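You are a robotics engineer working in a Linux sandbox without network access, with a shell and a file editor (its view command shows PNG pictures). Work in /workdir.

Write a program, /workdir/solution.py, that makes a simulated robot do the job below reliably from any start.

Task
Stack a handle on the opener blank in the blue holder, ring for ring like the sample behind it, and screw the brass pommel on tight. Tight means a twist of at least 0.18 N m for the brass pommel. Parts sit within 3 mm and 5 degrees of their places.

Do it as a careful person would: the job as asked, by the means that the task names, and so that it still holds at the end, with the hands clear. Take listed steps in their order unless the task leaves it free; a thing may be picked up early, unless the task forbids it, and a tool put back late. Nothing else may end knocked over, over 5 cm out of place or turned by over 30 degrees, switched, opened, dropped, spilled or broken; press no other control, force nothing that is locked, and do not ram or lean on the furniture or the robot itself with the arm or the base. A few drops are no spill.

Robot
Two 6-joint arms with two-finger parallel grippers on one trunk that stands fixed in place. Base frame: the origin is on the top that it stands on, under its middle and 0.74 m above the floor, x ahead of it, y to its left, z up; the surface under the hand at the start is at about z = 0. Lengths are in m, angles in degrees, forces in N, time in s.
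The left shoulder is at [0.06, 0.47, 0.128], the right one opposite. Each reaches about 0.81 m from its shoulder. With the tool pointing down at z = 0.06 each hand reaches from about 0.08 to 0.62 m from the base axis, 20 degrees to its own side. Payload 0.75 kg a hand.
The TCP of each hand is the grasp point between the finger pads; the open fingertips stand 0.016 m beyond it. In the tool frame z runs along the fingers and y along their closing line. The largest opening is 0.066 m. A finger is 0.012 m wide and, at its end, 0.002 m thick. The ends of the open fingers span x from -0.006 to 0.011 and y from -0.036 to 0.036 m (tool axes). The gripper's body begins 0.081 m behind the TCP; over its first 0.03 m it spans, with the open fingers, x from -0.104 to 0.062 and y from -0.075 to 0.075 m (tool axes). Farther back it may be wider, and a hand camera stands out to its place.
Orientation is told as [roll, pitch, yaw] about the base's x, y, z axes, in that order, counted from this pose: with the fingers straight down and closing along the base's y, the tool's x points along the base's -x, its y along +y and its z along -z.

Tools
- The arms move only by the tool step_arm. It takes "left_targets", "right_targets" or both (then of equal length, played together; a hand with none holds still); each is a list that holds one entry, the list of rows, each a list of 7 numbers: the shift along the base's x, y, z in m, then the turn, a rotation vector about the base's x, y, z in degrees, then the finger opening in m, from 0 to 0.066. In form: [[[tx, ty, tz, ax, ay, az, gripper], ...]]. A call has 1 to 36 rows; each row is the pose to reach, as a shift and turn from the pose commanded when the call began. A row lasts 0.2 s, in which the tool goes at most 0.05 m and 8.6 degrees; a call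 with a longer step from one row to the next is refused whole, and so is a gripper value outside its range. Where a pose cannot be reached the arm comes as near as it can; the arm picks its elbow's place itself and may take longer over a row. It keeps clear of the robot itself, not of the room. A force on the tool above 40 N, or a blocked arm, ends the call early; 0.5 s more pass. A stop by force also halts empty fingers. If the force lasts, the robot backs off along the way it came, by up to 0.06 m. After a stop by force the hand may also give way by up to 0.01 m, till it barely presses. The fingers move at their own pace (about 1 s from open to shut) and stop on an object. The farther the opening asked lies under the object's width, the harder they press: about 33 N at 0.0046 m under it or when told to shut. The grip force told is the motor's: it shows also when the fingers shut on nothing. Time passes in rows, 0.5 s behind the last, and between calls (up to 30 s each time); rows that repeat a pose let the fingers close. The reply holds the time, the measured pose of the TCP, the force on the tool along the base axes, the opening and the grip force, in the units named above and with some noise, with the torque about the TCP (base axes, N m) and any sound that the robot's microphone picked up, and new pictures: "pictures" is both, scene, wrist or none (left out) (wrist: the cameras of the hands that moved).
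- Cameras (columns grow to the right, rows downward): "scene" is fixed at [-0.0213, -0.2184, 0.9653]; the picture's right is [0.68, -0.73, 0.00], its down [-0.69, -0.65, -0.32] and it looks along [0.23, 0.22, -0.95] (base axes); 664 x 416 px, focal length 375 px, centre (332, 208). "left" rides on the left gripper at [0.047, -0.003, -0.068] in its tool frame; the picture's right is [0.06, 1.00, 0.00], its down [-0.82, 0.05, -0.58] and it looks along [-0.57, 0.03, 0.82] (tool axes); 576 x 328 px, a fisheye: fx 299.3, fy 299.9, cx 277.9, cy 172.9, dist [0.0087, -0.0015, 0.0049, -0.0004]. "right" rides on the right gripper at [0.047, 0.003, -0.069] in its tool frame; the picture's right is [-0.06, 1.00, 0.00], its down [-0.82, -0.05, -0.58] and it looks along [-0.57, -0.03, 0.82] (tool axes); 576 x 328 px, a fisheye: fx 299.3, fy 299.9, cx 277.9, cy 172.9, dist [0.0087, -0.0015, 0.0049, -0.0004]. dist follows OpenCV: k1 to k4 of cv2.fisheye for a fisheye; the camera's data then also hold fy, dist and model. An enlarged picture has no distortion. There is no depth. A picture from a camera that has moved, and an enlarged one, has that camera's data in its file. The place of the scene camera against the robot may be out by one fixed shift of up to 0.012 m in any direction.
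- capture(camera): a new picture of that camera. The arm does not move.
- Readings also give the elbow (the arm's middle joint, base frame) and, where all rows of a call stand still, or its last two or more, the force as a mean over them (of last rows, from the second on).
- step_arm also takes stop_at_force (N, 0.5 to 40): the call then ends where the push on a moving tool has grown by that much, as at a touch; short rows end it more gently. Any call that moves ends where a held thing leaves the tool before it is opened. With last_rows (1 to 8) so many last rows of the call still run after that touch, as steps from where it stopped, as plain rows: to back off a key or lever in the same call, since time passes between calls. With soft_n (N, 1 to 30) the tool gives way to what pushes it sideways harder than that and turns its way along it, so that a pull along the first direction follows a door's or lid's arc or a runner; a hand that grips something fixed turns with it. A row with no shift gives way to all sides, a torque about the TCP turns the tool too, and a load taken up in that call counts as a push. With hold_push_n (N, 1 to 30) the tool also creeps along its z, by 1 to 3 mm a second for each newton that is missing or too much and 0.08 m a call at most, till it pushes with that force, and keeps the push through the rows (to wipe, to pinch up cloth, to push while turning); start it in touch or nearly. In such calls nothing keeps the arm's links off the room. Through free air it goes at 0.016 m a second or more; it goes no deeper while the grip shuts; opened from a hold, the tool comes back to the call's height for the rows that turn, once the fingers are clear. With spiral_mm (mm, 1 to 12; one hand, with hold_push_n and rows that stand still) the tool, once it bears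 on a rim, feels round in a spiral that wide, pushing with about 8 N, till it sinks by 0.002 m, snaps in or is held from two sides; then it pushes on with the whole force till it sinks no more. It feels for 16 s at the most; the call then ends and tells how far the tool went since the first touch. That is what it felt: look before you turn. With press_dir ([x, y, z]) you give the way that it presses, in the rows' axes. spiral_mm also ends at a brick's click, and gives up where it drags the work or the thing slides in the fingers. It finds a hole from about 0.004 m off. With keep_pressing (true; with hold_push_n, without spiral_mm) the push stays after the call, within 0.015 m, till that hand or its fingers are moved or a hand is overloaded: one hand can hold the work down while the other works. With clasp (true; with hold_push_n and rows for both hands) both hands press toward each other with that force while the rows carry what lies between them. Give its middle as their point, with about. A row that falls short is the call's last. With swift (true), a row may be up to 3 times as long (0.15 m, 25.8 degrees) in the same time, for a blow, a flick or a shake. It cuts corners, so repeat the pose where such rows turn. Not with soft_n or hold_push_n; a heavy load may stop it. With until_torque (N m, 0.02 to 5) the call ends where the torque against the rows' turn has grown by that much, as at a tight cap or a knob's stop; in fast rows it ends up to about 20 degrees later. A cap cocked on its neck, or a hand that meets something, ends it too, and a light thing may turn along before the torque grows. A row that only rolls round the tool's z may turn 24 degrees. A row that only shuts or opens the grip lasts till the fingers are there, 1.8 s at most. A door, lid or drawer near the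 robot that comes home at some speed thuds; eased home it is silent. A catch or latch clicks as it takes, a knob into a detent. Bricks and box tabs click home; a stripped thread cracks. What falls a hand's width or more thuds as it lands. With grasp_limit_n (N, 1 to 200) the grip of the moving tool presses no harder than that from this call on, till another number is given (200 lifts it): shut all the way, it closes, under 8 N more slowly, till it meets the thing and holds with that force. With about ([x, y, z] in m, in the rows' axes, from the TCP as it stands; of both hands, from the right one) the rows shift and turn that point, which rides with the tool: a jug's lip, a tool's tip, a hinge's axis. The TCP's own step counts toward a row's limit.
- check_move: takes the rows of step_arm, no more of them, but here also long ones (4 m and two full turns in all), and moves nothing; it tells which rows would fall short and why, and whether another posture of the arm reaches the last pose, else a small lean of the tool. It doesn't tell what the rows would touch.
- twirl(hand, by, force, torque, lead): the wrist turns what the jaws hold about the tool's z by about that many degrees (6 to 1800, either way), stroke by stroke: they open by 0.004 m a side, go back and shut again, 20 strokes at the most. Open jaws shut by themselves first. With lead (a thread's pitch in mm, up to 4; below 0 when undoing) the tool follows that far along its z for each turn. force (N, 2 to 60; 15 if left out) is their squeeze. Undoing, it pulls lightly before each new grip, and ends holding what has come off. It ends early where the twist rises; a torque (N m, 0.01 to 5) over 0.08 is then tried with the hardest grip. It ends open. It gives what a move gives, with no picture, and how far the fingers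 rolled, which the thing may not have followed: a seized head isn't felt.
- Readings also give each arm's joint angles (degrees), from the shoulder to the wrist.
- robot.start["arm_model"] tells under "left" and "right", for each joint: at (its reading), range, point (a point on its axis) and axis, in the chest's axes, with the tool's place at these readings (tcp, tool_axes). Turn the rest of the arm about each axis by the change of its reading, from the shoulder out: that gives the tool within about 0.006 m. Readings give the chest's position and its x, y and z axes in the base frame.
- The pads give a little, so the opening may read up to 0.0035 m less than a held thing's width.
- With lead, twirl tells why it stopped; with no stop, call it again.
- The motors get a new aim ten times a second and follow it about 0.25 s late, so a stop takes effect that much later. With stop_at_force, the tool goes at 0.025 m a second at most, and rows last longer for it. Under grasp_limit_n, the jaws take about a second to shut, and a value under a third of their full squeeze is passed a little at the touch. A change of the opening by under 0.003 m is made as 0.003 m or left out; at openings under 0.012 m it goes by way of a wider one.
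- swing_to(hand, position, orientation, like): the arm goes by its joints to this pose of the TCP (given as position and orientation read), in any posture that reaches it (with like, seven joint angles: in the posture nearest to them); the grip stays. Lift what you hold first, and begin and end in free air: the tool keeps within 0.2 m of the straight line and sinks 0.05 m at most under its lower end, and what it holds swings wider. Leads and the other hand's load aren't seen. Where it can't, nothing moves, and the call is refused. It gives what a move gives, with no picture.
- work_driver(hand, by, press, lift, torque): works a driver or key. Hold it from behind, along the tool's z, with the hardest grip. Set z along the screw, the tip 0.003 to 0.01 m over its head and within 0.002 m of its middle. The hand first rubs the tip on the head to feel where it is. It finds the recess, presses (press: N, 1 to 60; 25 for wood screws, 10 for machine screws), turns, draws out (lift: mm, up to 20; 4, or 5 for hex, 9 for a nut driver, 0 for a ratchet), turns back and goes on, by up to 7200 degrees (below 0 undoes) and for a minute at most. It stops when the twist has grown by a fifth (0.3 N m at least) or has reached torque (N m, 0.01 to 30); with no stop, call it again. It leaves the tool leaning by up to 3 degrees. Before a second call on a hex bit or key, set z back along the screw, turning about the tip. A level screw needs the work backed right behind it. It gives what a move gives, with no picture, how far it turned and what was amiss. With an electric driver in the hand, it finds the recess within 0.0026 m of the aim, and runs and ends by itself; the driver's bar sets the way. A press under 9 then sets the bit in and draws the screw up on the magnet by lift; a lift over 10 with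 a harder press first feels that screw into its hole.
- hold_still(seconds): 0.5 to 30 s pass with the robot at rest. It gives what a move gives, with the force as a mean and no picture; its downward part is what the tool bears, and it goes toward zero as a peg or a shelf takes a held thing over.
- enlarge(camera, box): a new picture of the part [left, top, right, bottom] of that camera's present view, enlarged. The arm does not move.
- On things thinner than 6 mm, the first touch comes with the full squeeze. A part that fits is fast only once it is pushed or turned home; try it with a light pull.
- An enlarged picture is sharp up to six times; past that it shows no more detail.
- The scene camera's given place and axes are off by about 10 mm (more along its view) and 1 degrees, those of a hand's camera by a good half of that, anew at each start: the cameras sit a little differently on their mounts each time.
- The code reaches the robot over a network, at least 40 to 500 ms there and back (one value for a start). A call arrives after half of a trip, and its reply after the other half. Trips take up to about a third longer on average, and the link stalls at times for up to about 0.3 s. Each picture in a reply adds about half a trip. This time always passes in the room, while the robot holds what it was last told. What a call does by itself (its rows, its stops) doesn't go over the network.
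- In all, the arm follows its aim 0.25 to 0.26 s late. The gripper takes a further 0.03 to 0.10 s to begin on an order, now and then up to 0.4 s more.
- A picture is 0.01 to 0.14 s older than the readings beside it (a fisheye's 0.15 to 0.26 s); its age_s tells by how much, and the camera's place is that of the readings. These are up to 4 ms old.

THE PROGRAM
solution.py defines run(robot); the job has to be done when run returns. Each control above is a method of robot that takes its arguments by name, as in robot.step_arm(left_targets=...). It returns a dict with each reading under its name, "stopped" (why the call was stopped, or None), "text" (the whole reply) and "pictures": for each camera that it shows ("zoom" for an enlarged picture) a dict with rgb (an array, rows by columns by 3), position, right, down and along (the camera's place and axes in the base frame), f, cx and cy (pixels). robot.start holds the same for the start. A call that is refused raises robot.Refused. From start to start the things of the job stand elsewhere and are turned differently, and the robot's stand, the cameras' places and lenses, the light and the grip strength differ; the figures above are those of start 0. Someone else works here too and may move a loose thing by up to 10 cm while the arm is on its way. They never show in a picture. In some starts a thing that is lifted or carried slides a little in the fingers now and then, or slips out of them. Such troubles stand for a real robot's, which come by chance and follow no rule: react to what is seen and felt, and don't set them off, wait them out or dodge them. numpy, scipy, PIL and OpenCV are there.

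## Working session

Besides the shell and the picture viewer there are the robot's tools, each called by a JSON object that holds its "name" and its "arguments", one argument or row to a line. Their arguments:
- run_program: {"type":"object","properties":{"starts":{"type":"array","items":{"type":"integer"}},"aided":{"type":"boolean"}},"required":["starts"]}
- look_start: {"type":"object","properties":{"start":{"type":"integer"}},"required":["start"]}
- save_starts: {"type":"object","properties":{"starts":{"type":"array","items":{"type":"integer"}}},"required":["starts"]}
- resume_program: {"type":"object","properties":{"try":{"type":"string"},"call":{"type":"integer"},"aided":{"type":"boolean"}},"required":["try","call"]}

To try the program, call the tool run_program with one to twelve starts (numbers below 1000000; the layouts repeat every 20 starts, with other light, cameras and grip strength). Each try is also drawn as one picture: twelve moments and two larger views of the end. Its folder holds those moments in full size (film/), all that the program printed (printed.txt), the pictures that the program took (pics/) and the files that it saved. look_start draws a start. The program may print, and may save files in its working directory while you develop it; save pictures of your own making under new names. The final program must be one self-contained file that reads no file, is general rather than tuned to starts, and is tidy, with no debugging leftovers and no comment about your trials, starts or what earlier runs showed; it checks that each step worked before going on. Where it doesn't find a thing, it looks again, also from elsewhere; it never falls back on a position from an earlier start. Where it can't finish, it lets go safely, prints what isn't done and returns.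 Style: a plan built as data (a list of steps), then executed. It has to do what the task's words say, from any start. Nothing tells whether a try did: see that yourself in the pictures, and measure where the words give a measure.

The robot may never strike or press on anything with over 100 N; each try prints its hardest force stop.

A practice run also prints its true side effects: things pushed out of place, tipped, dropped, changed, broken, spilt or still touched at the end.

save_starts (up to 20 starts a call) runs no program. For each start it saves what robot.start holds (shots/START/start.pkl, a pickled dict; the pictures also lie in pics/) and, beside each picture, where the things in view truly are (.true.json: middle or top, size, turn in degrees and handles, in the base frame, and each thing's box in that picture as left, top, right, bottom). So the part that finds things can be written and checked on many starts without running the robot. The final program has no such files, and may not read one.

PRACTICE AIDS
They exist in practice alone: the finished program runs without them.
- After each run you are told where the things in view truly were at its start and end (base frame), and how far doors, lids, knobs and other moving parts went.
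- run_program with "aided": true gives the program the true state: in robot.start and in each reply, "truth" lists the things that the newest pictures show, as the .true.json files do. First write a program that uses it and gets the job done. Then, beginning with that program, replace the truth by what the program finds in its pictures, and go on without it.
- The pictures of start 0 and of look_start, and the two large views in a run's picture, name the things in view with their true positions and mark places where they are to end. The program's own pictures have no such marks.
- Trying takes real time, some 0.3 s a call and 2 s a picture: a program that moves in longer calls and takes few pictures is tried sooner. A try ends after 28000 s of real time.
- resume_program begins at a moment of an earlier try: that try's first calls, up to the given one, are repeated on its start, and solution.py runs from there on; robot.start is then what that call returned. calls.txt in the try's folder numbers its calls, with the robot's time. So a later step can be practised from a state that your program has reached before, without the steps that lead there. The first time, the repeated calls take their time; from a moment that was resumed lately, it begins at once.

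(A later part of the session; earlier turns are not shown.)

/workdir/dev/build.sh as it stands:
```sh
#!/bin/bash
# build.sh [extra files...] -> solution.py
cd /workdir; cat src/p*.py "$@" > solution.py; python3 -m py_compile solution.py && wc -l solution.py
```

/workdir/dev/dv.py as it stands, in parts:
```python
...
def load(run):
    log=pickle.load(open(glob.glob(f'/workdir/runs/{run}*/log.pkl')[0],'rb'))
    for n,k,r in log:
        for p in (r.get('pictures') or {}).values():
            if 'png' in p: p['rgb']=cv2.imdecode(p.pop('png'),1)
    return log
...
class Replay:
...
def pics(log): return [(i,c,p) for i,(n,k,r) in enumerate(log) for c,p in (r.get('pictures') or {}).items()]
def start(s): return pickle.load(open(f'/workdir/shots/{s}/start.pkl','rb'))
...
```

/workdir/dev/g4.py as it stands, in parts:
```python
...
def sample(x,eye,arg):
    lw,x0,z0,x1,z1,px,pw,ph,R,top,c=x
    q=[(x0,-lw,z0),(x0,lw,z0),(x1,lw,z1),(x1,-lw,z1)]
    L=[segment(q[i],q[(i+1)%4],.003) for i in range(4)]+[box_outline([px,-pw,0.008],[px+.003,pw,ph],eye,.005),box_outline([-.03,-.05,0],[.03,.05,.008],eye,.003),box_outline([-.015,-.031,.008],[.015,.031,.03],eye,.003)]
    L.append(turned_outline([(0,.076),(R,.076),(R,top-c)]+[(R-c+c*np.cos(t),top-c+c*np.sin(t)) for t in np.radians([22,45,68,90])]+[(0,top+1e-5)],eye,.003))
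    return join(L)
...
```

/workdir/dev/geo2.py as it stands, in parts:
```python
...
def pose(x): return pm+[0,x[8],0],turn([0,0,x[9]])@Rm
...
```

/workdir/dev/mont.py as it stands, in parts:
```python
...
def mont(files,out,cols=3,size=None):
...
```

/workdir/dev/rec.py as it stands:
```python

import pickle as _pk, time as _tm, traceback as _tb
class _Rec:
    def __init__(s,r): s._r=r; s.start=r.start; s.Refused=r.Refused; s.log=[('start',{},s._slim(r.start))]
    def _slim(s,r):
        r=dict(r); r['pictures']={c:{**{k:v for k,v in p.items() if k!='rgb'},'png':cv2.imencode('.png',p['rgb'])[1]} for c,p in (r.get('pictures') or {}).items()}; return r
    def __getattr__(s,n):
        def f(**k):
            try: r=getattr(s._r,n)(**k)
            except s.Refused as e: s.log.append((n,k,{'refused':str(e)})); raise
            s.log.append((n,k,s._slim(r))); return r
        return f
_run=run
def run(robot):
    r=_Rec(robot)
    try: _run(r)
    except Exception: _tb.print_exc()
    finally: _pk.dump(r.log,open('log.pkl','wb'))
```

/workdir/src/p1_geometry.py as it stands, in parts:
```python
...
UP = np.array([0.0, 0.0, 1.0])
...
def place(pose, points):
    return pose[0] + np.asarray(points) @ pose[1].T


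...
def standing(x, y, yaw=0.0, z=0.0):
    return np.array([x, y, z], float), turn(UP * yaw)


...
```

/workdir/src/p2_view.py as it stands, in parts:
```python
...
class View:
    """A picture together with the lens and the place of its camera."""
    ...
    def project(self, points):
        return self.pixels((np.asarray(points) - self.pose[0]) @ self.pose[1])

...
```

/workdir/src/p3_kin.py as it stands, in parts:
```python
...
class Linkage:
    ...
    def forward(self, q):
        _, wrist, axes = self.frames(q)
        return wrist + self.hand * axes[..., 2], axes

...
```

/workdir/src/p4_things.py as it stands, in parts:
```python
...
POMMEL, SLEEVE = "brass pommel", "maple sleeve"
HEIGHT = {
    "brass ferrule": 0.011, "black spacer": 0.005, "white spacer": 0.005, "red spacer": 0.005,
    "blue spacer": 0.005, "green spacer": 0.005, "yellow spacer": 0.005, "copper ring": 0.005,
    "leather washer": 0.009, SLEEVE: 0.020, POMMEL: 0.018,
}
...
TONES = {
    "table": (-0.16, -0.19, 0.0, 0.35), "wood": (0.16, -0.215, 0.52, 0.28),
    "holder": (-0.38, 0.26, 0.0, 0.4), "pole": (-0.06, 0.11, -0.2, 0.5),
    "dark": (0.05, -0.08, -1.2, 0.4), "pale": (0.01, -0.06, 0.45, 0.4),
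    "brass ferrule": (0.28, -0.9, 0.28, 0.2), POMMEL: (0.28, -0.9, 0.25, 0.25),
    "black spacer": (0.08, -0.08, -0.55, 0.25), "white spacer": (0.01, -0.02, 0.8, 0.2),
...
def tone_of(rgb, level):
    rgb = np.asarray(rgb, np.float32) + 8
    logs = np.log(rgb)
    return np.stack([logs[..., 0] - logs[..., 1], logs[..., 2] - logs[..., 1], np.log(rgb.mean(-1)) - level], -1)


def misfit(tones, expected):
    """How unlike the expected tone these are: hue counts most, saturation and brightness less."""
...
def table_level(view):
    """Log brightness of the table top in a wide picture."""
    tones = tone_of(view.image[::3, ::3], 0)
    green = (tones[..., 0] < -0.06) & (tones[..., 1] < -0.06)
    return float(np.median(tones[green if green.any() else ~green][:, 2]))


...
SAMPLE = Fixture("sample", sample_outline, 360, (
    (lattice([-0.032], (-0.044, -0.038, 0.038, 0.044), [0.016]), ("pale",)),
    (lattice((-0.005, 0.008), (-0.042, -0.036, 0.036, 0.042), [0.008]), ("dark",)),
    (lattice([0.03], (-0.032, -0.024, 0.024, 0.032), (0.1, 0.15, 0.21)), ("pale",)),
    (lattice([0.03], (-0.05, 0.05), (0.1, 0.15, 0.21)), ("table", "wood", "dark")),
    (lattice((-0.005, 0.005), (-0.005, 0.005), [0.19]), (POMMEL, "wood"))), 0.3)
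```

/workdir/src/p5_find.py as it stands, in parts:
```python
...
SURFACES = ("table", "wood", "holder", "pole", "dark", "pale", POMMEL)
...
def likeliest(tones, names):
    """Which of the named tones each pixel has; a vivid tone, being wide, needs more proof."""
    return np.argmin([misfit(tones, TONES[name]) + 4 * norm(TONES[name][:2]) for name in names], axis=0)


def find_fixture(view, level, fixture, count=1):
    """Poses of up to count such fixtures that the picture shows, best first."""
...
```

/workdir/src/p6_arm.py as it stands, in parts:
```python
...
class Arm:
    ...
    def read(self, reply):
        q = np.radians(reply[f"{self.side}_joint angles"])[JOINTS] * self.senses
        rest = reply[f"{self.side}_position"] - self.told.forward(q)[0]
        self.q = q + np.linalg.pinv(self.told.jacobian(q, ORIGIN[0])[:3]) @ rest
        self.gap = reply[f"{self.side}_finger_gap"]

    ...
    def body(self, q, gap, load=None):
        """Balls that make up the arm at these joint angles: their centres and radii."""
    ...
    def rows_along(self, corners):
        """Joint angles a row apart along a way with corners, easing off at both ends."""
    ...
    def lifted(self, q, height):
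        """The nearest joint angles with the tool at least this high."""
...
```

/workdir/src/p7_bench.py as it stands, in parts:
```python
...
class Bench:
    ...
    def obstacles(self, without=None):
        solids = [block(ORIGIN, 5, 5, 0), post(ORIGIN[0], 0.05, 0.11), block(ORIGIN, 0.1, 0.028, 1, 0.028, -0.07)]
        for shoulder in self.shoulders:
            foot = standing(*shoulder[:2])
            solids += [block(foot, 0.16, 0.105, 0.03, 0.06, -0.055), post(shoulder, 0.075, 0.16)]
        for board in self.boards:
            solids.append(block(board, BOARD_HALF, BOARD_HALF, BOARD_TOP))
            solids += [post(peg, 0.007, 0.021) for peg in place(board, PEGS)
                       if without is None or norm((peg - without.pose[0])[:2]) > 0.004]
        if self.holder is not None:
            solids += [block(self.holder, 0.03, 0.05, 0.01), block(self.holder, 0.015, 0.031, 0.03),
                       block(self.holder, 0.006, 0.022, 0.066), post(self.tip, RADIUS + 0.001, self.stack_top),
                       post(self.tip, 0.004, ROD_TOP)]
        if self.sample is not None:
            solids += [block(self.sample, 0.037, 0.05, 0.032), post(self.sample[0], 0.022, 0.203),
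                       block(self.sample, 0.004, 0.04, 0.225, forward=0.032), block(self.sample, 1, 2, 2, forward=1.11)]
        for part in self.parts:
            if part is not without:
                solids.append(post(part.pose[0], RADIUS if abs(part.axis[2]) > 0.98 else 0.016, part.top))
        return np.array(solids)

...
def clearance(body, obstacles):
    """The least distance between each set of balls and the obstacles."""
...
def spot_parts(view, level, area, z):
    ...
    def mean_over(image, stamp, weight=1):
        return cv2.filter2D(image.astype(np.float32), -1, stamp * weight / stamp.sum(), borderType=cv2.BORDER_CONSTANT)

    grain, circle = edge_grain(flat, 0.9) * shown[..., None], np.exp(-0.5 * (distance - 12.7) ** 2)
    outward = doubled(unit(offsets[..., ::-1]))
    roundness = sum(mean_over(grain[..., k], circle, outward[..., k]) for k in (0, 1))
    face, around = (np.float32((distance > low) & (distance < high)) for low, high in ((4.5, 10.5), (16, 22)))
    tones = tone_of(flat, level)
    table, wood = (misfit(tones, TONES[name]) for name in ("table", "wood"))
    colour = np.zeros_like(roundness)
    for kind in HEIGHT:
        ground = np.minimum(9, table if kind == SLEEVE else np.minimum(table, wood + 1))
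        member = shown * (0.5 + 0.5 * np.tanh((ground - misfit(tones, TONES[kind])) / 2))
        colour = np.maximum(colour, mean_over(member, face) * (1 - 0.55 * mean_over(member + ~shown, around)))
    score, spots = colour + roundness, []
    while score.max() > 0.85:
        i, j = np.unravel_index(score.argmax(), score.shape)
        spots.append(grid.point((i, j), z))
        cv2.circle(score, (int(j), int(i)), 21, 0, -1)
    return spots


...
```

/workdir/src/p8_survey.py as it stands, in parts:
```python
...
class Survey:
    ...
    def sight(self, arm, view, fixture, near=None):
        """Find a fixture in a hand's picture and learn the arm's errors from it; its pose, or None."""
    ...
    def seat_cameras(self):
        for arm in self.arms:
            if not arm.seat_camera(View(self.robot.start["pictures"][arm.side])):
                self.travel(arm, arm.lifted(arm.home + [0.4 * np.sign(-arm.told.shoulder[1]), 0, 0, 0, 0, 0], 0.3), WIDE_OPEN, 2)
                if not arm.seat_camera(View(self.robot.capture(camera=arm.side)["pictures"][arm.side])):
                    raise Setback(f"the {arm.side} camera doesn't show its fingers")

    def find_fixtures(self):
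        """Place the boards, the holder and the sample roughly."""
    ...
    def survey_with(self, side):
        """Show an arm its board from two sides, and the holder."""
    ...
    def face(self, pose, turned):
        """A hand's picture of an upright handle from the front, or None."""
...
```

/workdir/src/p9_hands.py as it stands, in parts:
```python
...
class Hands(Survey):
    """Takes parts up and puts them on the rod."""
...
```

{"name": "run_program", "arguments": {
  "starts": [0,1],
  "aided": true
}}

```text
start 0: the program ran to its end; ended at 39 s after 18 calls; force stops 0; side effects: none; picture: runs/007_start0/film.png
truly, at the start (base frame, m): brass ferrule middle [0.398, 0.182, 0.023], turned -57.0 degrees; black spacer middle [0.1, -0.171, 0.02], turned -80.0 degrees; red spacer middle [0.381, 0.102, 0.02], turned -57.0 degrees; white spacer middle [0.177, -0.275, 0.02], turned -80.0 degrees; leather washer middle [0.416, 0.262, 0.022], turned -57.0 degrees; leather washer middle [0.12, -0.285, 0.022], turned -80.0 degrees; copper ring middle [0.318, 0.199, 0.02], turned -57.0 degrees; maple sleeve middle [0.263, -0.173, 0.01], turned 101.0 degrees; copper ring middle [0.157, -0.161, 0.02], turned -80.0 degrees; leather washer middle [0.478, 0.164, 0.022], turned -57.0 degrees; leather washer middle [0.214, -0.151, 0.022], turned -80.0 degrees; white spacer middle [0.11, -0.228, 0.02], turned -80.0 degrees; blue spacer middle [0.367, 0.231, 0.02], turned -57.0 degrees; black spacer middle [0.447, 0.213, 0.02], turned -57.0 degrees; brass pommel middle [0.155, -0.233, 0.022], turned 95.0 degrees; opener blank middle [0.25, 0.0, 0.1], turned -90.0 degrees
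truly, at the end (base frame, m): brass ferrule middle [0.398, 0.182, 0.023], turned -57.0 degrees; black spacer middle [0.1, -0.171, 0.02], turned -80.0 degrees; red spacer middle [0.381, 0.102, 0.02], turned -57.0 degrees; white spacer middle [0.177, -0.275, 0.02], turned -80.0 degrees; leather washer middle [0.416, 0.262, 0.022], turned -57.0 degrees; leather washer middle [0.12, -0.285, 0.022], turned -80.0 degrees; copper ring middle [0.318, 0.199, 0.02], turned -57.0 degrees; maple sleeve middle [0.263, -0.173, 0.01], turned 101.0 degrees; copper ring middle [0.157, -0.161, 0.02], turned -80.0 degrees; leather washer middle [0.478, 0.164, 0.022], turned -57.0 degrees; leather washer middle [0.214, -0.151, 0.022], turned -80.0 degrees; white spacer middle [0.11, -0.228, 0.02], turned -80.0 degrees; blue spacer middle [0.367, 0.231, 0.02], turned -57.0 degrees; black spacer middle [0.447, 0.213, 0.02], turned -57.0 degrees; brass pommel middle [0.155, -0.233, 0.022], turned 95.0 degrees; opener blank middle [0.25, 0.0, 0.1], turned -90.0 degrees
[[ 16.7  -9.3  11.1  -5.5  16.7 -13.7   0.1   0.1   0.4   0.    0.9   0.
    0.   -0.   -2.9   1.7  -0.5]
 [-11.2   1.2   2.4  21.5   6.8 -17.5  -0.1  -0.1   0.7   0.2   1.1   0.2
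    0.   -0.1   1.6  -3.9  -0.8]]
[('maple sleeve', [0.414, 0.288, 0.018]), ('blue spacer', [0.364, 0.229, 0.021]), ('green spacer', [0.343, 0.15, 0.022]), ('black spacer', [0.444, 0.209, 0.02]), ('red spacer', [0.373, 0.1, 0.02]), ('copper ring', [0.314, 0.2, 0.022]), ('leather washer', [0.474, 0.158, 0.022]), ('leather washer', [0.415, 0.259, 0.022]), ('brass pommel', [0.464, 0.186, 0.019]), ('maple sleeve', [0.429, 0.237, 0.02]), ('maple sleeve', [0.358, 0.078, 0.008]), ('maple sleeve', [0.288, 0.209, 0.021]), ('maple sleeve', [0.456, 0.136, 0.022]), ('maple sleeve', [0.379, 0.256, 0.016]), ('maple sleeve', [0.415, 0.13, 0.021]), ('maple sleeve', [0.338, 0.123, 0.022]), ('maple sleeve', [0.407, 0.155, 0.021]), ('brass pommel', [0.386, 0.209, 0.019]), ('maple sleeve', [0.33, 0.228, 0.017]), ('maple sleeve', [0.314, 0.166, 0.018]), ('maple sleeve', [0.401, 0.111, 0.019]), ('maple sleeve', [0.357, 0.128, 0.02]), ('brass pommel', [0.395, 0.179, 0.025]), ('maple sleeve', [0.345, 0.114, 0.016]), ('maple sleeve', [0.264, -0.174, 0.012]), ('white spacer', [0.108, -0.227, 0.022]), ('white spacer', [0.174, -0.275, 0.02]), ('brass pommel', [0.232, -0.265, 0.018]), ('leather washer', [0.117, -0.285, 0.025]), ('black spacer', [0.098, -0.168, 0.018]), ('leather washer', [0.214, -0.153, 0.024]), ('copper ring', [0.156, -0.159, 0.019]), ('maple sleeve', [0.102, -0.306, 0.02]), ('maple sleeve', [0.251, -0.286, 0.006]), ('brass pommel', [0.152, -0.231, 0.021]), ('maple sleeve', [0.212, -0.29, 0.018]), ('maple sleeve', [0.1, -0.258, 0.021]), ('maple sleeve', [0.125, -0.164, 0.019]), ('maple sleeve', [0.184, -0.155, 0.018]), ('maple sleeve', [0.151, -0.298, 0.018]), ('maple sleeve', [0.094, -0.205, 0.018])]
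Traceback (most recent call last):
  File "solution.py", line 1430, in run
    try: _run(r)
         ~~~~^^^
  File "solution.py", line 1413, in run
    g,tl=min(G,key=lambda g:g[0].cost); print(kind,g.arm.side,g.cost,tl)
         ~~~^^^^^^^^^^^^^^^^^^^^^^^^^^
ValueError: min() iterable argument is empty

start 1: the program ran to its end; ended at 7 s after 4 calls; force stops 0; side effects: none; picture: runs/007_start1/film.png
truly, at the start (base frame, m): brass ferrule middle [0.192, 0.234, 0.023], turned -57.0 degrees; black spacer middle [0.011, -0.136, 0.02], turned -84.0 degrees; red spacer middle [0.175, 0.154, 0.02], turned -57.0 degrees; white spacer middle [0.081, -0.246, 0.02], turned -84.0 degrees; leather washer middle [0.209, 0.314, 0.022], turned -57.0 degrees; leather washer middle [0.023, -0.251, 0.022], turned -84.0 degrees; copper ring middle [0.112, 0.251, 0.02], turned -57.0 degrees; maple sleeve middle [0.165, 0.028, 0.01], turned 125.0 degrees; copper ring middle [0.069, -0.13, 0.02], turned -84.0 degrees; leather washer middle [0.272, 0.217, 0.022], turned -57.0 degrees; leather washer middle [0.127, -0.124, 0.022], turned -84.0 degrees; white spacer middle [0.017, -0.194, 0.02], turned -84.0 degrees; blue spacer middle [0.16, 0.283, 0.02], turned -57.0 degrees; black spacer middle [0.241, 0.266, 0.02], turned -57.0 degrees; brass pommel middle [0.075, -0.188, 0.026], turned -84.0 degrees; left ring board middle [0.192, 0.234, 0.011], turned -57.0 degrees
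truly, at the end (base frame, m): brass ferrule middle [0.192, 0.234, 0.023], turned -57.0 degrees; black spacer middle [0.011, -0.136, 0.02], turned -84.0 degrees; red spacer middle [0.175, 0.154, 0.02], turned -57.0 degrees; white spacer middle [0.081, -0.246, 0.02], turned -84.0 degrees; leather washer middle [0.209, 0.314, 0.022], turned -57.0 degrees; leather washer middle [0.023, -0.251, 0.022], turned -84.0 degrees; copper ring middle [0.112, 0.251, 0.02], turned -57.0 degrees; maple sleeve middle [0.165, 0.028, 0.01], turned 125.0 degrees; copper ring middle [0.069, -0.13, 0.02], turned -84.0 degrees; leather washer middle [0.272, 0.217, 0.022], turned -57.0 degrees; leather washer middle [0.127, -0.124, 0.022], turned -84.0 degrees; white spacer middle [0.017, -0.194, 0.02], turned -84.0 degrees; blue spacer middle [0.16, 0.283, 0.02], turned -57.0 degrees; black spacer middle [0.241, 0.266, 0.02], turned -57.0 degrees; brass pommel middle [0.075, -0.188, 0.026], turned -84.0 degrees; yellow spacer middle [0.138, -0.24, 0.02], turned -84.0 degrees
Traceback (most recent call last):
  File "solution.py", line 1430, in run
    try: _run(r)
         ~~~~^^^
  File "solution.py", line 1405, in run
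    for side in('left','right'): J.survey_with(side)
                                 ~~~~~~~~~~~~~^^^^^^
  File "solution.py", line 1141, in survey_with
    if not any(map(look, ways)):
           ~~~^^^^^^^^^^^^^^^^^
  File "solution.py", line 1138, in <lambda>
    for look, ways in ((lambda way: self.survey_board(index, arm, *way), [(0.38, -35), (0.42, 0), (0.38, 60)]),
                                    ~~~~~~~~~~~~~~~~~^^^^^^^^^^^^^^^^^^
  File "solution.py", line 1117, in survey_board
    view = self.overlook(arm, board[0], distance, turned)
  File "solution.py", line 1009, in overlook
    self.travel(arm, q, WIDE_OPEN, hold=2)
    ~~~~~~~~~~~^^^^^^^^^^^^^^^^^^^^^^^^^^^
  File "solution.py", line 962, in travel
    self.park(other)
    ~~~~~~~~~^^^^^^^
  File "solution.py", line 987, in park
    self.travel(arm, arm.home, hold=0)
    ~~~~~~~~~~~^^^^^^^^^^^^^^^^^^^^^^^
  File "solution.py", line 980, in travel
    raise Setback(f"the {arm.side} arm has no free way")
<run_path>.Setback: the right arm has no free way
```

```bash
cd /workdir; cat runs/007_start0/calls.txt | cut -c1-150; cat runs/007_start1/calls.txt | cut -c1-150; cat > dev/m1.py <<'E'
from dv import *
L=load(sys.argv[1]); P=pics(L)[int(sys.argv[2]) if len(sys.argv)>2 else 0:][:int(sys.argv[3]) if len(sys.argv)>3 else 12]
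ims=[]
for i,c,p in P:
    im=p['rgb'].copy(); cv2.putText(im,f'{i} {c}',(5,25),0,.8,(255,0,255),2); ims.append(im)
import inspect; mont('/workdir/tmp/m.png',4 if len(ims)>6 else 3,480 if len(ims)>6 else 576,ims)
E
cat dev/mont.py
```

```text
1 2.6 s step_arm
2 6.2 s step_arm
3 6.3 s capture
4 10.5 s step_arm
5 10.6 s enlarge
6 14.5 s step_arm
7 14.6 s enlarge
8 18.2 s step_arm
9 18.3 s enlarge
10 22.2 s step_arm
11 25.7 s step_arm
12 25.8 s enlarge
13 29.9 s step_arm
14 30.0 s enlarge
15 33.1 s step_arm
16 33.2 s enlarge
17 38.7 s step_arm
18 38.8 s enlarge
1 2.3 s step_arm
2 2.5 s capture
3 6.8 s step_arm
4 7.0 s enlarge
import sys
from PIL import Image, ImageDraw
def mont(files,out,cols=3,size=None):
    ims=[Image.open(f).convert('RGB') if isinstance(f,str) else Image.fromarray(f) for f in files]
    if size: ims=[i.resize((size,int(i.height*size/i.width)),Image.LANCZOS) for i in ims]
    w=max(i.width for i in ims); h=max(i.height for i in ims)
    W=Image.new('RGB',(w*min(cols,len(ims)),h*((len(ims)+cols-1)//cols)))
    for k,i in enumerate(ims):
        ImageDraw.Draw(i).text((3,3),files[k].split('/')[-1] if isinstance(files[k],str) else str(k),fill='yellow')
        W.paste(i,(w*(k%cols),h*(k//cols)))
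    W.save(out)
if __name__=='__main__':
    mont(sys.argv[4:],sys.argv[1],int(sys.argv[2]),int(sys.argv[3]) or None)
```

```bash
cd /workdir; sed -i "s#mont('/workdir/tmp/m.png',4 if len(ims)>6 else 3,480 if len(ims)>6 else 576,ims)#mont(ims,'/workdir/tmp/m.png',4 if len(ims)>6 else 3,480 if len(ims)>6 else 576)#" dev/m1.py; python3 dev/m1.py 007_start0 3
```

```text
(no output)
```

View /workdir/tmp/m.png

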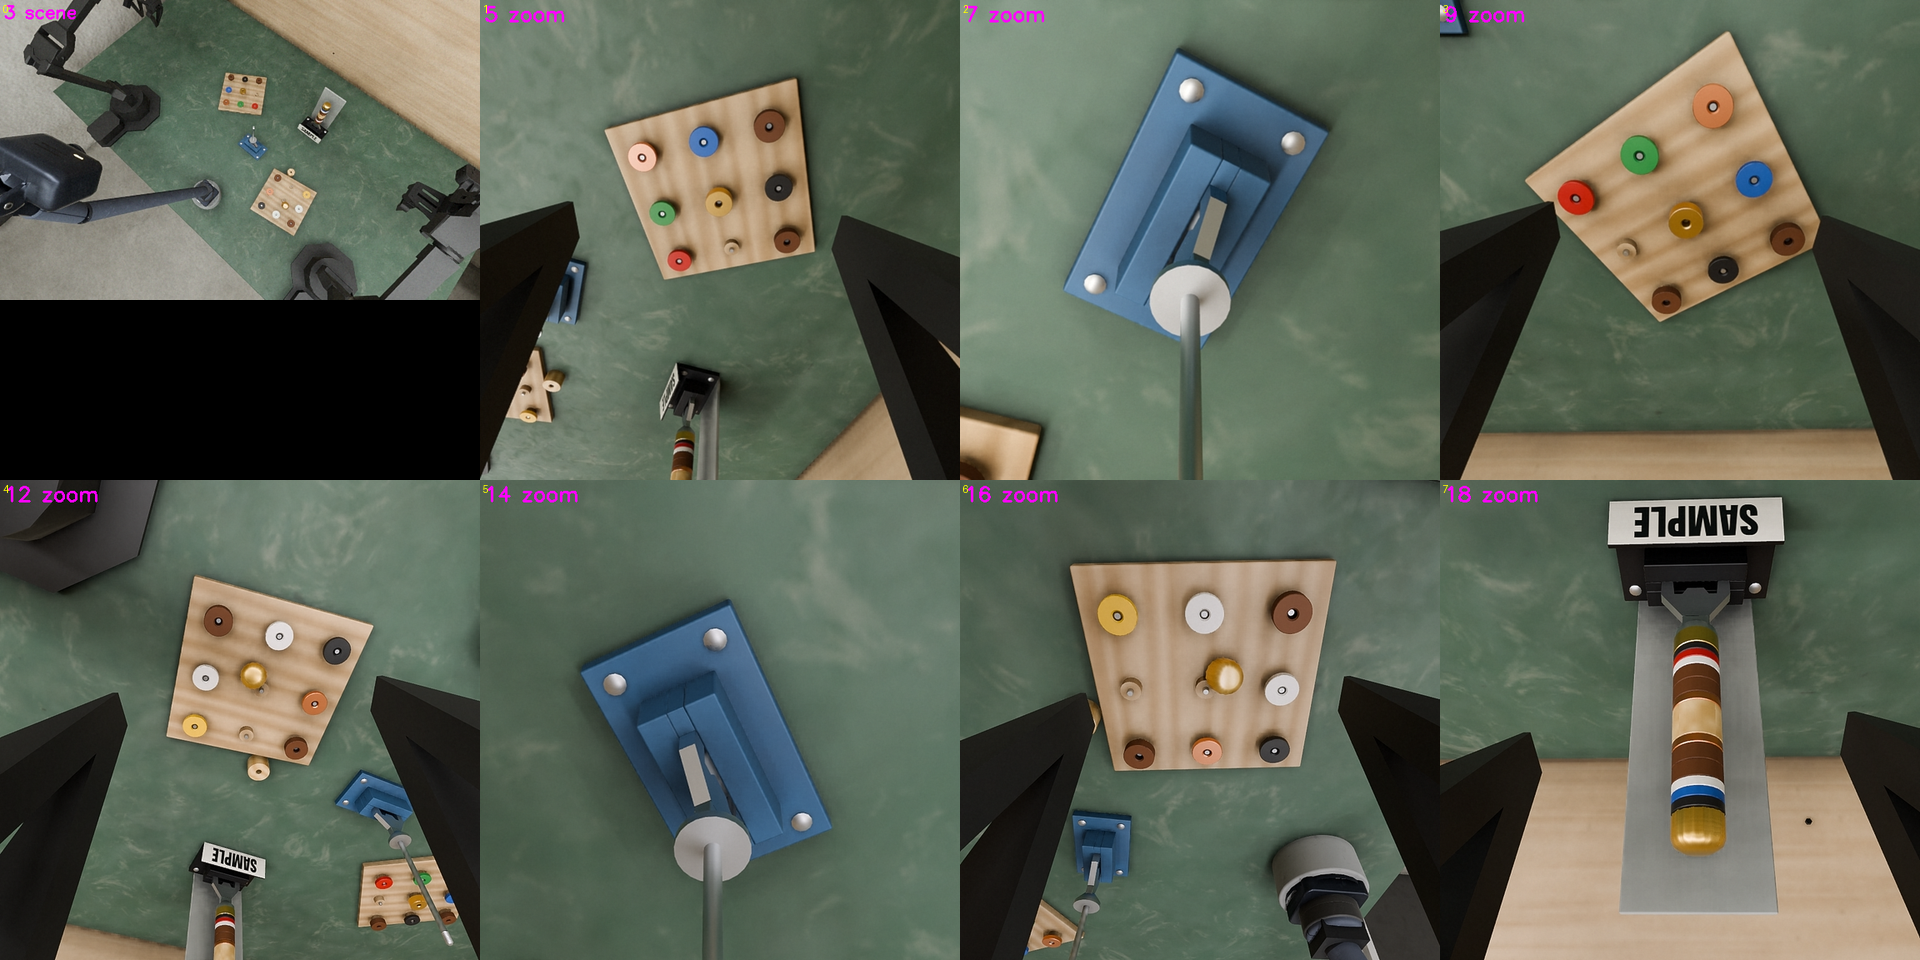

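```bash
cd /workdir; cat > dev/r1.py <<'E'
from dv import *
L=load('007_start1'); R=Replay(L); J=Hands(R)
J.seat_cameras(); J.find_fixtures()
b=J.bench; print(b.boards,b.holder,b.sample)
arm=J.arms[1]; print(np.degrees(arm.q),np.degrees(arm.home),arm.tool)
ob=b.obstacles()
way=arm.rows_along([arm.q, arm.lifted(arm.q, .3), arm.lifted(arm.home, .3), arm.home])
for q in way: print(arm.linkage.forward(q)[0],[ (k,round(c,3)) for k,o in enumerate(ob) for c in clearance(arm.body(q,.066),[o]) if c<.03])
E
cd dev; python3 r1.py; cd ..; python3 dev/m1.py 007_start1 0
```

```text
[(array([ 0.074, -0.224,  0.   ]), array([[ 0.9945, -0.1045,  0.    ],
       [ 0.1045,  0.9945,  0.    ],
       [ 0.    ,  0.    ,  1.    ]])), (array([0.186, 0.196, 0.   ]), array([[ 0.866, -0.5  ,  0.   ],
       [ 0.5  ,  0.866,  0.   ],
       [ 0.   ,  0.   ,  1.   ]]))] (array([0.13, 0.04, 0.  ]), array([[1., 0., 0.],
       [0., 1., 0.],
       [0., 0., 1.]])) (array([ 0.306, -0.112,  0.   ]), array([[1., 0., 0.],
       [0., 1., 0.],
       [0., 0., 1.]]))
[ 82.2893  -3.7051  78.0502   0.1938 106.268    1.1   ] [  0.     -24.1952  98.3884   0.     105.8068   0.    ] (array([ 0.1032, -0.1461,  0.3123]), array([[-0.1522, -0.9883, -0.0047],
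       [-0.9883,  0.1523, -0.0102],
       [ 0.0108,  0.0031, -0.9999]]))
[ 0.1204 -0.1531  0.3129] []
[ 0.1534 -0.17    0.3138] []
[ 0.1841 -0.1908  0.3145] []
[ 0.2115 -0.2148  0.315 ] []
[ 0.235  -0.2413  0.3152] []
[ 0.2545 -0.2698  0.3152] []
[ 0.2699 -0.2995  0.3148] []
[ 0.281  -0.33    0.3143] [(35, np.float64(0.022))]
[ 0.288  -0.3607  0.3134] [(35, np.float64(0.01))]
[ 0.291  -0.391   0.3123] [(35, np.float64(0.003))]
[ 0.2902 -0.4205  0.311 ] [(35, np.float64(0.001))]
[ 0.2859 -0.4487  0.3094] [(35, np.float64(0.003))]
[ 0.282  -0.4635  0.3084] [(35, np.float64(0.007))]
[ 0.28   -0.47    0.3079] [(35, np.float64(0.009))]
```

View /workdir/tmp/m.png

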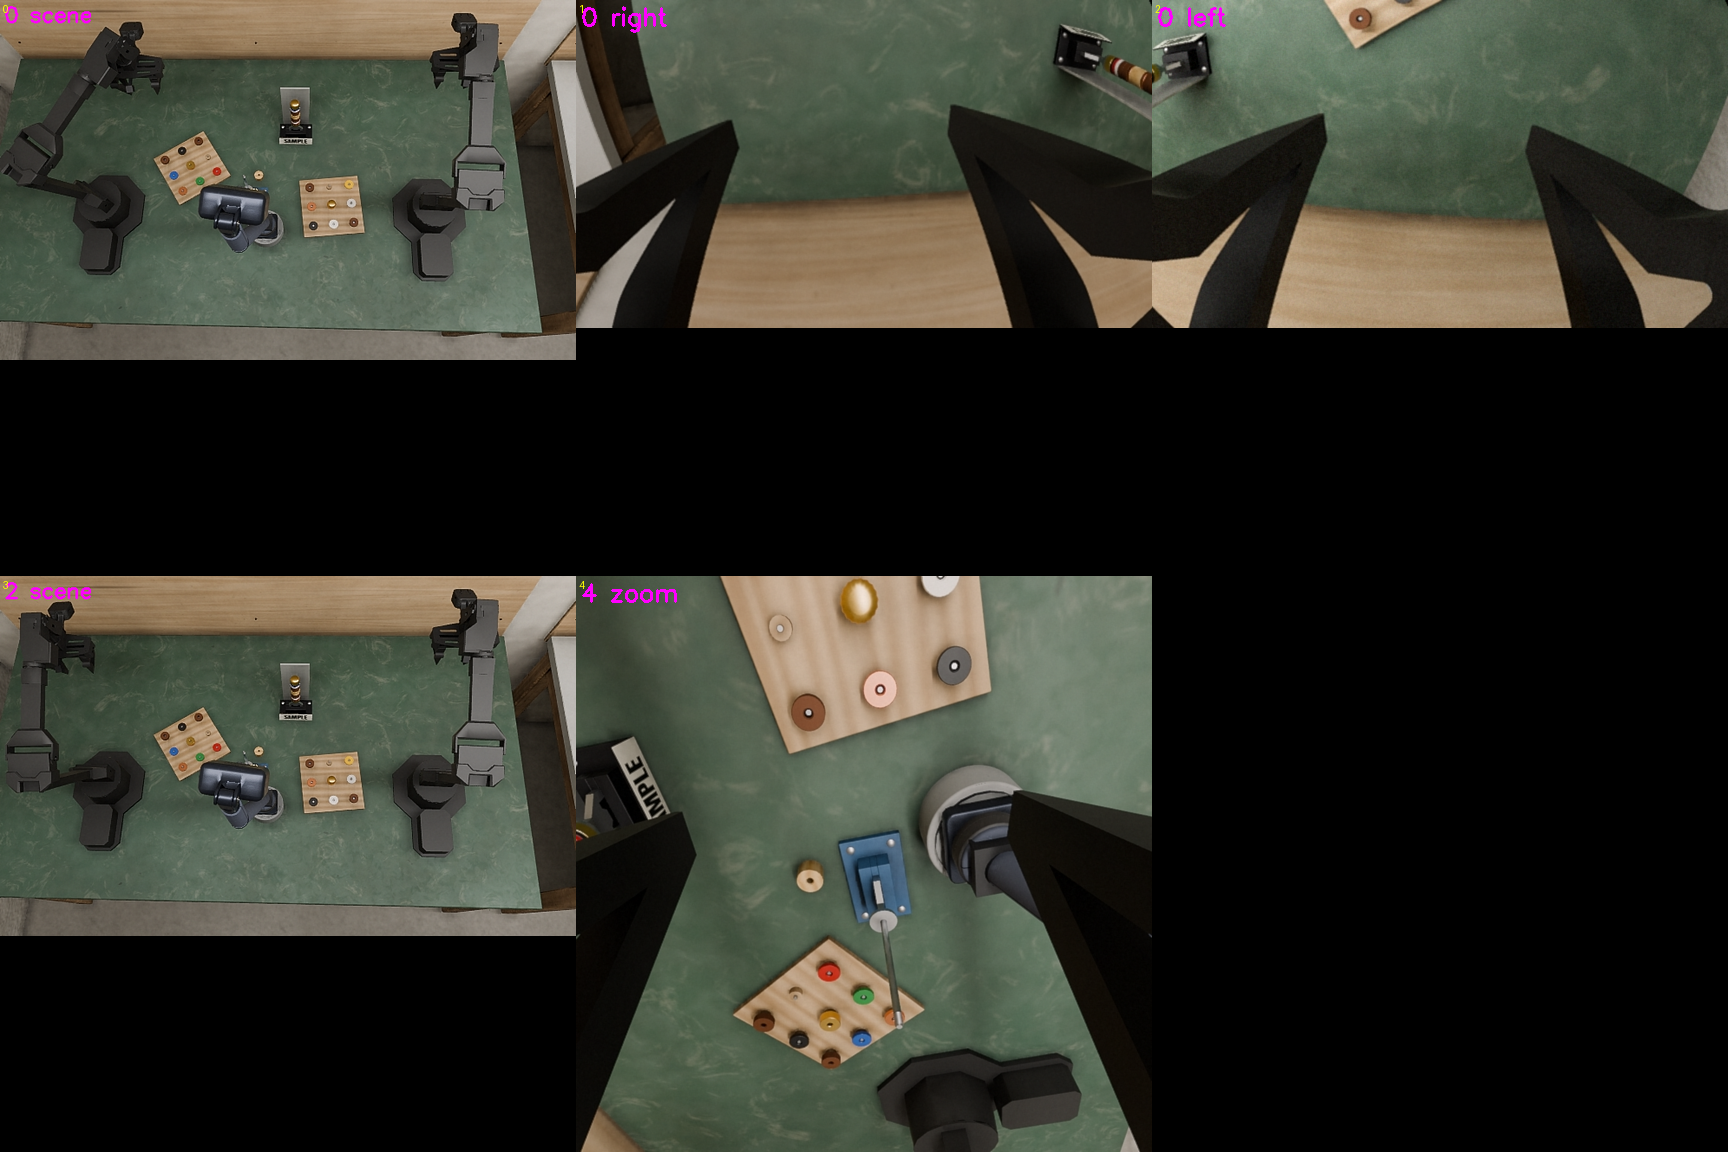

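```bash
cd /workdir; cat > dev/w1.py <<'E'
from dv import *
for s in range(20):
    st=start(s); v=View(st['pictures']['scene']); lv=table_level(v)
    P=find_fixture(v,lv,SAMPLE)
    if not P: print(s,'none'); continue
    P=standing(*P[0][0][:2],0 if P[0][1][0,0]>0 else np.pi)
    xs=np.arange(0,.5,.002); r=[]
    for y in (-.3,-.2,-.12,.12,.2,.3,.45):
        px=v.project(place(P,np.c_[xs,xs*0+y,xs*0])); k=likeliest(tone_of(v.sample(px),lv),SURFACES)
        w=np.flatnonzero((k==1)&(np.convolve(k==1,np.ones(25),'full')[24:]>20)&(np.r_[0,np.convolve(k==0,np.ones(12),'full')[:len(k)-1]]>3))
        r.append(round(xs[w[-1]],3) if len(w) else None)
    print(s,P[0],r,[np.round(st[h+'_position'],2).tolist() for h in('left','right')])
E
cd dev; python3 w1.py | sed 's/np.float64//g'
```

```text
0 [ 0.47 -0.14  0.  ] [(0.3), (0.296), (0.292), (0.284), (0.28), (0.276), (0.27)] [[0.28, 0.22, 0.33], [0.29, -0.04, 0.27]]
1 [ 0.306 -0.112  0.   ] [(0.29), (0.288), (0.286), (0.28), (0.278), (0.276), None] [[0.29, 0.3, 0.31], [0.3, -0.47, 0.33]]
2 [ 0.434 -0.148  0.   ] [(0.294), (0.294), (0.294), (0.292), (0.292), (0.292), (0.292)] [[0.37, 0.42, 0.27], [0.3, -0.47, 0.33]]
3 [ 0.51  -0.248  0.   ] [(0.29), (0.29), (0.288), (0.286), (0.286), (0.286), None] [[0.33, 0.14, 0.27], [0.34, -0.11, 0.27]]
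4 [ 0.518 -0.104  0.   ] [(0.276), (0.278), (0.278), (0.282), None, (0.282), None] [[0.33, 0.35, 0.31], [0.3, -0.47, 0.33]]
5 [ 0.454 -0.12   0.   ] [None, None, None, None, None, None, (0.28)] [[0.27, 0.23, 0.31], [0.3, -0.47, 0.33]]
6 [ 0.394 -0.18   0.   ] [(0.278), (0.278), (0.278), (0.282), (0.284), (0.282), (0.286)] [[0.28, 0.31, 0.35], [0.3, -0.47, 0.33]]
7 [ 0.354 -0.044  0.   ] [None, (0.284), None, (0.282), (0.28), (0.28), (0.278)] [[0.29, 0.31, 0.35], [0.3, -0.47, 0.33]]
8 [ 0.394 -0.108  0.   ] [(0.294), (0.292), (0.292), (0.288), (0.286), (0.286), (0.282)] [[0.29, 0.3, 0.33], [0.3, -0.47, 0.33]]
9 [ 0.466 -0.112  0.   ] [(0.288), (0.29), (0.29), (0.296), None, None, None] [[0.35, 0.33, 0.27], [0.28, -0.06, 0.27]]
10 [-0.034  0.14   0.   ] [(0.278), (0.28), (0.28), None, None, None, None] [[0.3, 0.47, 0.33], [0.3, -0.44, 0.36]]
11 [ 0.49  -0.168  0.   ] [None, None, None, None, None, None, (0.296)] [[0.32, 0.15, 0.27], [0.28, -0.07, 0.27]]
12 [ 0.51  -0.076  0.   ] [None, None, None, None, None, None, None] [[0.3, 0.36, 0.27], [0.3, -0.47, 0.33]]
13 [ 0.41  -0.076  0.   ] [(0.288), (0.288), (0.288), (0.29), (0.29), (0.29), (0.29)] [[0.34, 0.45, 0.27], [0.3, -0.47, 0.33]]
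14 [ 0.466 -0.088  0.   ] [(0.284), (0.286), (0.284), (0.284), (0.284), (0.282), (0.282)] [[0.26, 0.33, 0.34], [0.3, -0.47, 0.33]]
15 [ 0.434 -0.14   0.   ] [(0.284), (0.284), (0.284), (0.282), (0.28), (0.28), (0.278)] [[0.37, 0.44, 0.32], [0.3, -0.47, 0.33]]
16 none
17 [ 0.47  -0.028  0.   ] [(0.282), (0.284), (0.286), (0.292), (0.294), (0.296), (0.298)] [[0.32, 0.5, 0.35], [0.3, -0.47, 0.33]]
18 [ 0.414 -0.144  0.   ] [(0.284), (0.284), (0.284), (0.284), (0.284), (0.284), (0.282)] [[0.4, 0.44, 0.27], [0.3, -0.47, 0.33]]
19 [ 0.414 -0.14   0.   ] [(0.28), (0.282), (0.28), (0.286), (0.286), (0.288), (0.29)] [[0.28, 0.36, 0.33], [0.3, -0.47, 0.33]]
```

```bash
cd /workdir; python3 - <<'E'
import re
p='src/p7_bench.py'; s=open(p).read()
s=s.replace("forward=1.11","forward=1.27")
s=s.replace("""        ground = np.minimum(9, table if kind == SLEEVE else np.minimum(table, wood + 1))
        member = shown * (0.5 + 0.5 * np.tanh((ground - misfit(tones, TONES[kind])) / 2))
        colour = np.maximum(colour, mean_over(member, face) * (1 - 0.55 * mean_over(member + ~shown, around)))
""","""        ground = np.minimum(9, table if kind == SLEEVE else np.minimum(table, wood + 1))
        member = shown * (0.5 + 0.5 * np.tanh((ground - misfit(tones, TONES[kind])) / 2))
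        apart = 1 - 0.55 * mean_over(member + ~shown, around)
        if kind == SLEEVE:
            apart = 0.25 + 0.75 * mean_over(shown & (table < wood), around)
        colour = np.maximum(colour, mean_over(member, face) * apart)
""")
open(p,'w').write(s)
E
cat > dev/t2.py <<'E'

def run(robot):
    J=Hands(robot)
    J.seat_cameras(); J.find_fixtures()
    for side in('left','right'): J.survey_with(side)
    arm,view=J.face(J.bench.sample,0); J.bench.sample=J.sight(arm,view,SAMPLE,J.bench.sample) or J.bench.sample
    print(sorted(p.kind[:8] for p in J.bench.parts))
E
dev/build.sh dev/t2.py dev/rec.py
cat > dev/r2.py <<'E'
from dv import *
exec(open('/workdir/dev/t2.py').read())
_id=identify
def identify(view,level,spot,bench):
    p,f=_id(view,level,spot,bench)
    if p: print('   ',p.kind,p.pose[0],'sup %.2f seen %.2f'%(f.support,f.seen),[(k[:7],round(float(v),1)) for k,v in sorted(p.doubt.items(),key=lambda x:x[1])[1:3]],np.median(tone_of(view.sample(view.project(place((p.pose[0]+UP*HEIGHT[p.kind]/2,np.eye(3)),.008*np.c_[np.cos(np.arange(20)),np.sin(np.arange(20)),np.zeros(20)]))),level),0).round(2))
    return p,f
run(Replay(load(sys.argv[1])))
E
cd dev; time python3 r2.py 007_start0
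```

```text
1429 solution.py
['black sp', 'black sp', 'blue spa', 'brass po', 'brass po', 'brass po', 'copper r', 'copper r', 'green sp', 'leather ', 'leather ', 'leather ', 'leather ', 'maple sl', 'maple sl', 'maple sl', 'maple sl', 'maple sl', 'maple sl', 'maple sl', 'maple sl', 'maple sl', 'maple sl', 'red spac', 'white sp', 'white sp']
real	0m6.055s
user	0m5.834s
sys	0m0.151s
```

```bash
cd /workdir/dev; sed -i 's/^run(Replay/import dv; dv.identify=identify\nrun(Replay/' r2.py; time python3 r2.py 007_start0
```

```text
    blue spacer [0.3633 0.2285 0.0163] sup 0.82 seen 1.00 [('red spa', 42.9), ('brass f', 45.8)] [-0.44  0.39  0.29]
    red spacer [0.3717 0.0961 0.0143] sup 0.83 seen 1.00 [('copper ', 49.5), ('leather', 51.5)] [ 1.   -0.19  0.17]
    green spacer [0.3419 0.1474 0.0145] sup 0.82 seen 1.00 [('brass p', 43.2), ('brass f', 43.3)] [-0.46 -0.46  0.22]
    black spacer [0.444  0.2072 0.0157] sup 0.79 seen 1.00 [('leather', 37.3), ('red spa', 40.2)] [ 0.06 -0.07 -0.7 ]
    leather washer [0.4136 0.2589 0.0228] sup 0.77 seen 1.00 [('red spa', 6.9), ('copper ', 8.4)] [ 0.47 -0.41 -0.2 ]
    leather washer [0.4734 0.1569 0.0191] sup 0.82 seen 1.00 [('red spa', 9.1), ('copper ', 33.4)] [ 0.5  -0.49 -0.27]
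    brass pommel [0.3933 0.1768 0.0196] sup 0.87 seen 1.00 [('brass f', 1.6), ('yellow ', 1.9)] [ 0.2  -0.48  0.46]
    maple sleeve [0.3138 0.2014 0.0145] sup 0.82 seen 1.00 [('yellow ', 0.8), ('copper ', 3.3)] [ 0.19 -0.11  0.76]
    maple sleeve [0.4136 0.2882 0.0181] sup 0.40 seen 1.00 [('copper ', 0.7), ('yellow ', 1.3)] [ 0.19 -0.29  0.38]
    maple sleeve [0.2935 0.2149 0.0175] sup 0.45 seen 1.00 [('brass p', 0.9), ('yellow ', 5.8)] [ 0.13 -0.17  0.58]
    maple sleeve [0.4618 0.1985 0.0217] sup 0.39 seen 1.00 [('copper ', 0.5), ('yellow ', 0.6)] [ 0.18 -0.27  0.42]
    maple sleeve [0.3451 0.1289 0.0207] sup 0.31 seen 1.00 [('yellow ', 0.6), ('copper ', 2.1)] [ 0.14 -0.19  0.54]
    blue spacer [0.364  0.2294 0.0211] sup 0.79 seen 1.00 [('red spa', 51.8), ('copper ', 76.5)] [-1.03  0.53  0.09]
    green spacer [0.3429 0.1503 0.0218] sup 0.83 seen 1.00 [('red spa', 65.4), ('brass p', 68.1)] [-0.77 -0.67  0.09]
    black spacer [0.4438 0.2085 0.0204] sup 0.78 seen 1.00 [('leather', 43.5), ('red spa', 43.5)] [ 0.11 -0.13 -0.93]
    red spacer [0.3726 0.0998 0.0204] sup 0.83 seen 1.00 [('leather', 57.8), ('copper ', 61.8)] [ 1.47 -0.68 -0.01]
    copper ring [0.3137 0.2    0.022 ] sup 0.80 seen 1.00 [('brass p', 1.4), ('yellow ', 6.5)] [ 0.45 -0.45  0.42]
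    leather washer [0.474  0.1582 0.0215] sup 0.82 seen 1.00 [('red spa', 32.9), ('copper ', 33.2)] [ 0.55 -0.65 -0.29]
    leather washer [0.4146 0.2588 0.0223] sup 0.83 seen 1.00 [('red spa', 33.1), ('brass p', 34.6)] [ 0.54 -0.61 -0.39]
    maple sleeve [0.4539 0.1871 0.0202] sup 0.44 seen 1.00 [('brass p', 0.2), ('yellow ', 3.6)] [ 0.2  -0.32  0.46]
    maple sleeve [0.415  0.1302 0.0209] sup 0.47 seen 1.00 [('brass p', 0.1), ('copper ', 0.2)] [ 0.19 -0.29  0.47]
    maple sleeve [0.2881 0.2087 0.0209] sup 0.29 seen 1.00 [('yellow ', 0.4), ('copper ', 3.1)] [ 0.13 -0.19  0.65]
    maple sleeve [0.429  0.2365 0.0203] sup 0.42 seen 1.00 [('yellow ', 0.4), ('copper ', 0.6)] [ 0.21 -0.34  0.43]
    maple sleeve [0.3582 0.0783 0.0085] sup 0.36 seen 1.00 [('brass p', 3.6), ('yellow ', 3.9)] [ 0.15 -0.2   0.62]
    brass pommel [0.3946 0.1794 0.0248] sup 0.94 seen 1.00 [('brass f', 2.9), ('yellow ', 63.4)] [ 0.38 -1.95 -0.02]
    maple sleeve [0.3384 0.1233 0.0222] sup 0.31 seen 1.00 [('yellow ', 1.3), ('brass p', 3.5)] [ 0.16 -0.22  0.6 ]
    white spacer [ 0.1098 -0.2261  0.0208] sup 0.75 seen 1.00 [('maple s', 6.5), ('yellow ', 6.8)] [ 0.02 -0.    0.77]
    white spacer [ 0.1776 -0.2741  0.0176] sup 0.76 seen 1.00 [('maple s', 5.5), ('yellow ', 6.1)] [ 0.03 -0.01  0.73]
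    black spacer [ 0.1005 -0.1693  0.0219] sup 0.81 seen 1.00 [('leather', 8.0), ('green s', 34.2)] [ 0.03 -0.   -0.4 ]
    yellow spacer [ 0.2361 -0.2649  0.0164] sup 0.84 seen 1.00 [('brass p', 2.2), ('brass f', 3.3)] [ 0.2  -0.55  0.57]
    maple sleeve [ 0.2643 -0.1739  0.0117] sup 0.84 seen 1.00 [('yellow ', 4.8), ('brass p', 7.2)] [ 0.14 -0.17  0.65]
    leather washer [ 0.1181 -0.2837  0.0259] sup 0.78 seen 1.00 [('red spa', 6.5), ('copper ', 31.9)] [ 0.48 -0.41 -0.26]
    copper ring [ 0.1568 -0.1608  0.0236] sup 0.86 seen 1.00 [('red spa', 5.5), ('leather', 6.0)] [ 0.51 -0.52  0.22]
    leather washer [ 0.2169 -0.1494  0.0202] sup 0.84 seen 1.00 [('red spa', 8.8), ('copper ', 9.2)] [ 0.51 -0.51 -0.18]
    brass pommel [ 0.156  -0.231   0.0199] sup 0.92 seen 1.00 [('brass f', 12.2), ('yellow ', 12.8)] [ 0.26 -0.75  0.24]
    maple sleeve [ 0.1038 -0.3023  0.0099] sup 0.44 seen 1.00 [('brass p', 1.3), ('yellow ', 4.0)] [ 0.17 -0.21  0.45]
    maple sleeve [ 0.0793 -0.1536  0.0119] sup 0.50 seen 1.00 [('yellow ', 4.8), ('brass p', 6.2)] [ 0.11 -0.14  0.56]
    black spacer [ 0.0944 -0.3787  0.002 ] sup 0.25 seen 1.00 [('leather', 6.2), ('green s', 17.3)] [ 0.03 -0.01 -0.37]
    black spacer [ 0.1279 -0.4133  0.0029] sup 0.20 seen 1.00 [('leather', 20.5), ('red spa', 23.0)] [ 0.05 -0.04 -0.73]
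    white spacer [ 0.1081 -0.2275  0.0217] sup 0.83 seen 1.00 [('maple s', 6.0), ('yellow ', 7.0)] [0.02 0.   0.79]
    white spacer [ 0.1739 -0.2753  0.02  ] sup 0.77 seen 1.00 [('maple s', 5.4), ('yellow ', 6.7)] [ 0.02 -0.    0.76]
    brass pommel [ 0.2324 -0.2655  0.0177] sup 0.86 seen 1.00 [('yellow ', 0.7), ('brass f', 2.2)] [ 0.22 -0.73  0.46]
    leather washer [ 0.117  -0.2847  0.0246] sup 0.87 seen 1.00 [('red spa', 4.8), ('copper ', 5.3)] [ 0.42 -0.31 -0.04]
    black spacer [ 0.0984 -0.1682  0.0185] sup 0.80 seen 1.00 [('leather', 6.2), ('green s', 7.0)] [ 0.03  0.   -0.26]
    leather washer [ 0.2138 -0.1531  0.0242] sup 0.86 seen 1.00 [('red spa', 7.9), ('copper ', 9.1)] [ 0.5  -0.47 -0.21]
    copper ring [ 0.1563 -0.1594  0.0187] sup 0.85 seen 1.00 [('yellow ', 2.9), ('maple s', 4.0)] [ 0.32 -0.22  0.54]
    brass pommel [ 0.1517 -0.2312  0.0207] sup 0.70 seen 1.00 [('yellow ', 2.1), ('maple s', 2.3)] [ 0.25 -0.68  0.24]
    maple sleeve [ 0.1023 -0.306   0.0198] sup 0.41 seen 1.00 [('brass p', 3.1), ('yellow ', 4.4)] [ 0.12 -0.13  0.5 ]
    maple sleeve [ 0.2516 -0.2857  0.0083] sup 0.37 seen 1.00 [('copper ', 2.4), ('yellow ', 2.7)] [ 0.17 -0.21  0.46]
['black sp', 'black sp', 'blue spa', 'brass po', 'brass po', 'brass po', 'copper r', 'copper r', 'green sp', 'leather ', 'leather ', 'leather ', 'leather ', 'maple sl', 'maple sl', 'maple sl', 'maple sl', 'maple sl', 'maple sl', 'maple sl', 'maple sl', 'maple sl', 'maple sl', 'red spac', 'white sp', 'white sp']
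real	0m6.169s
user	0m5.845s
sys	0m0.204s
```

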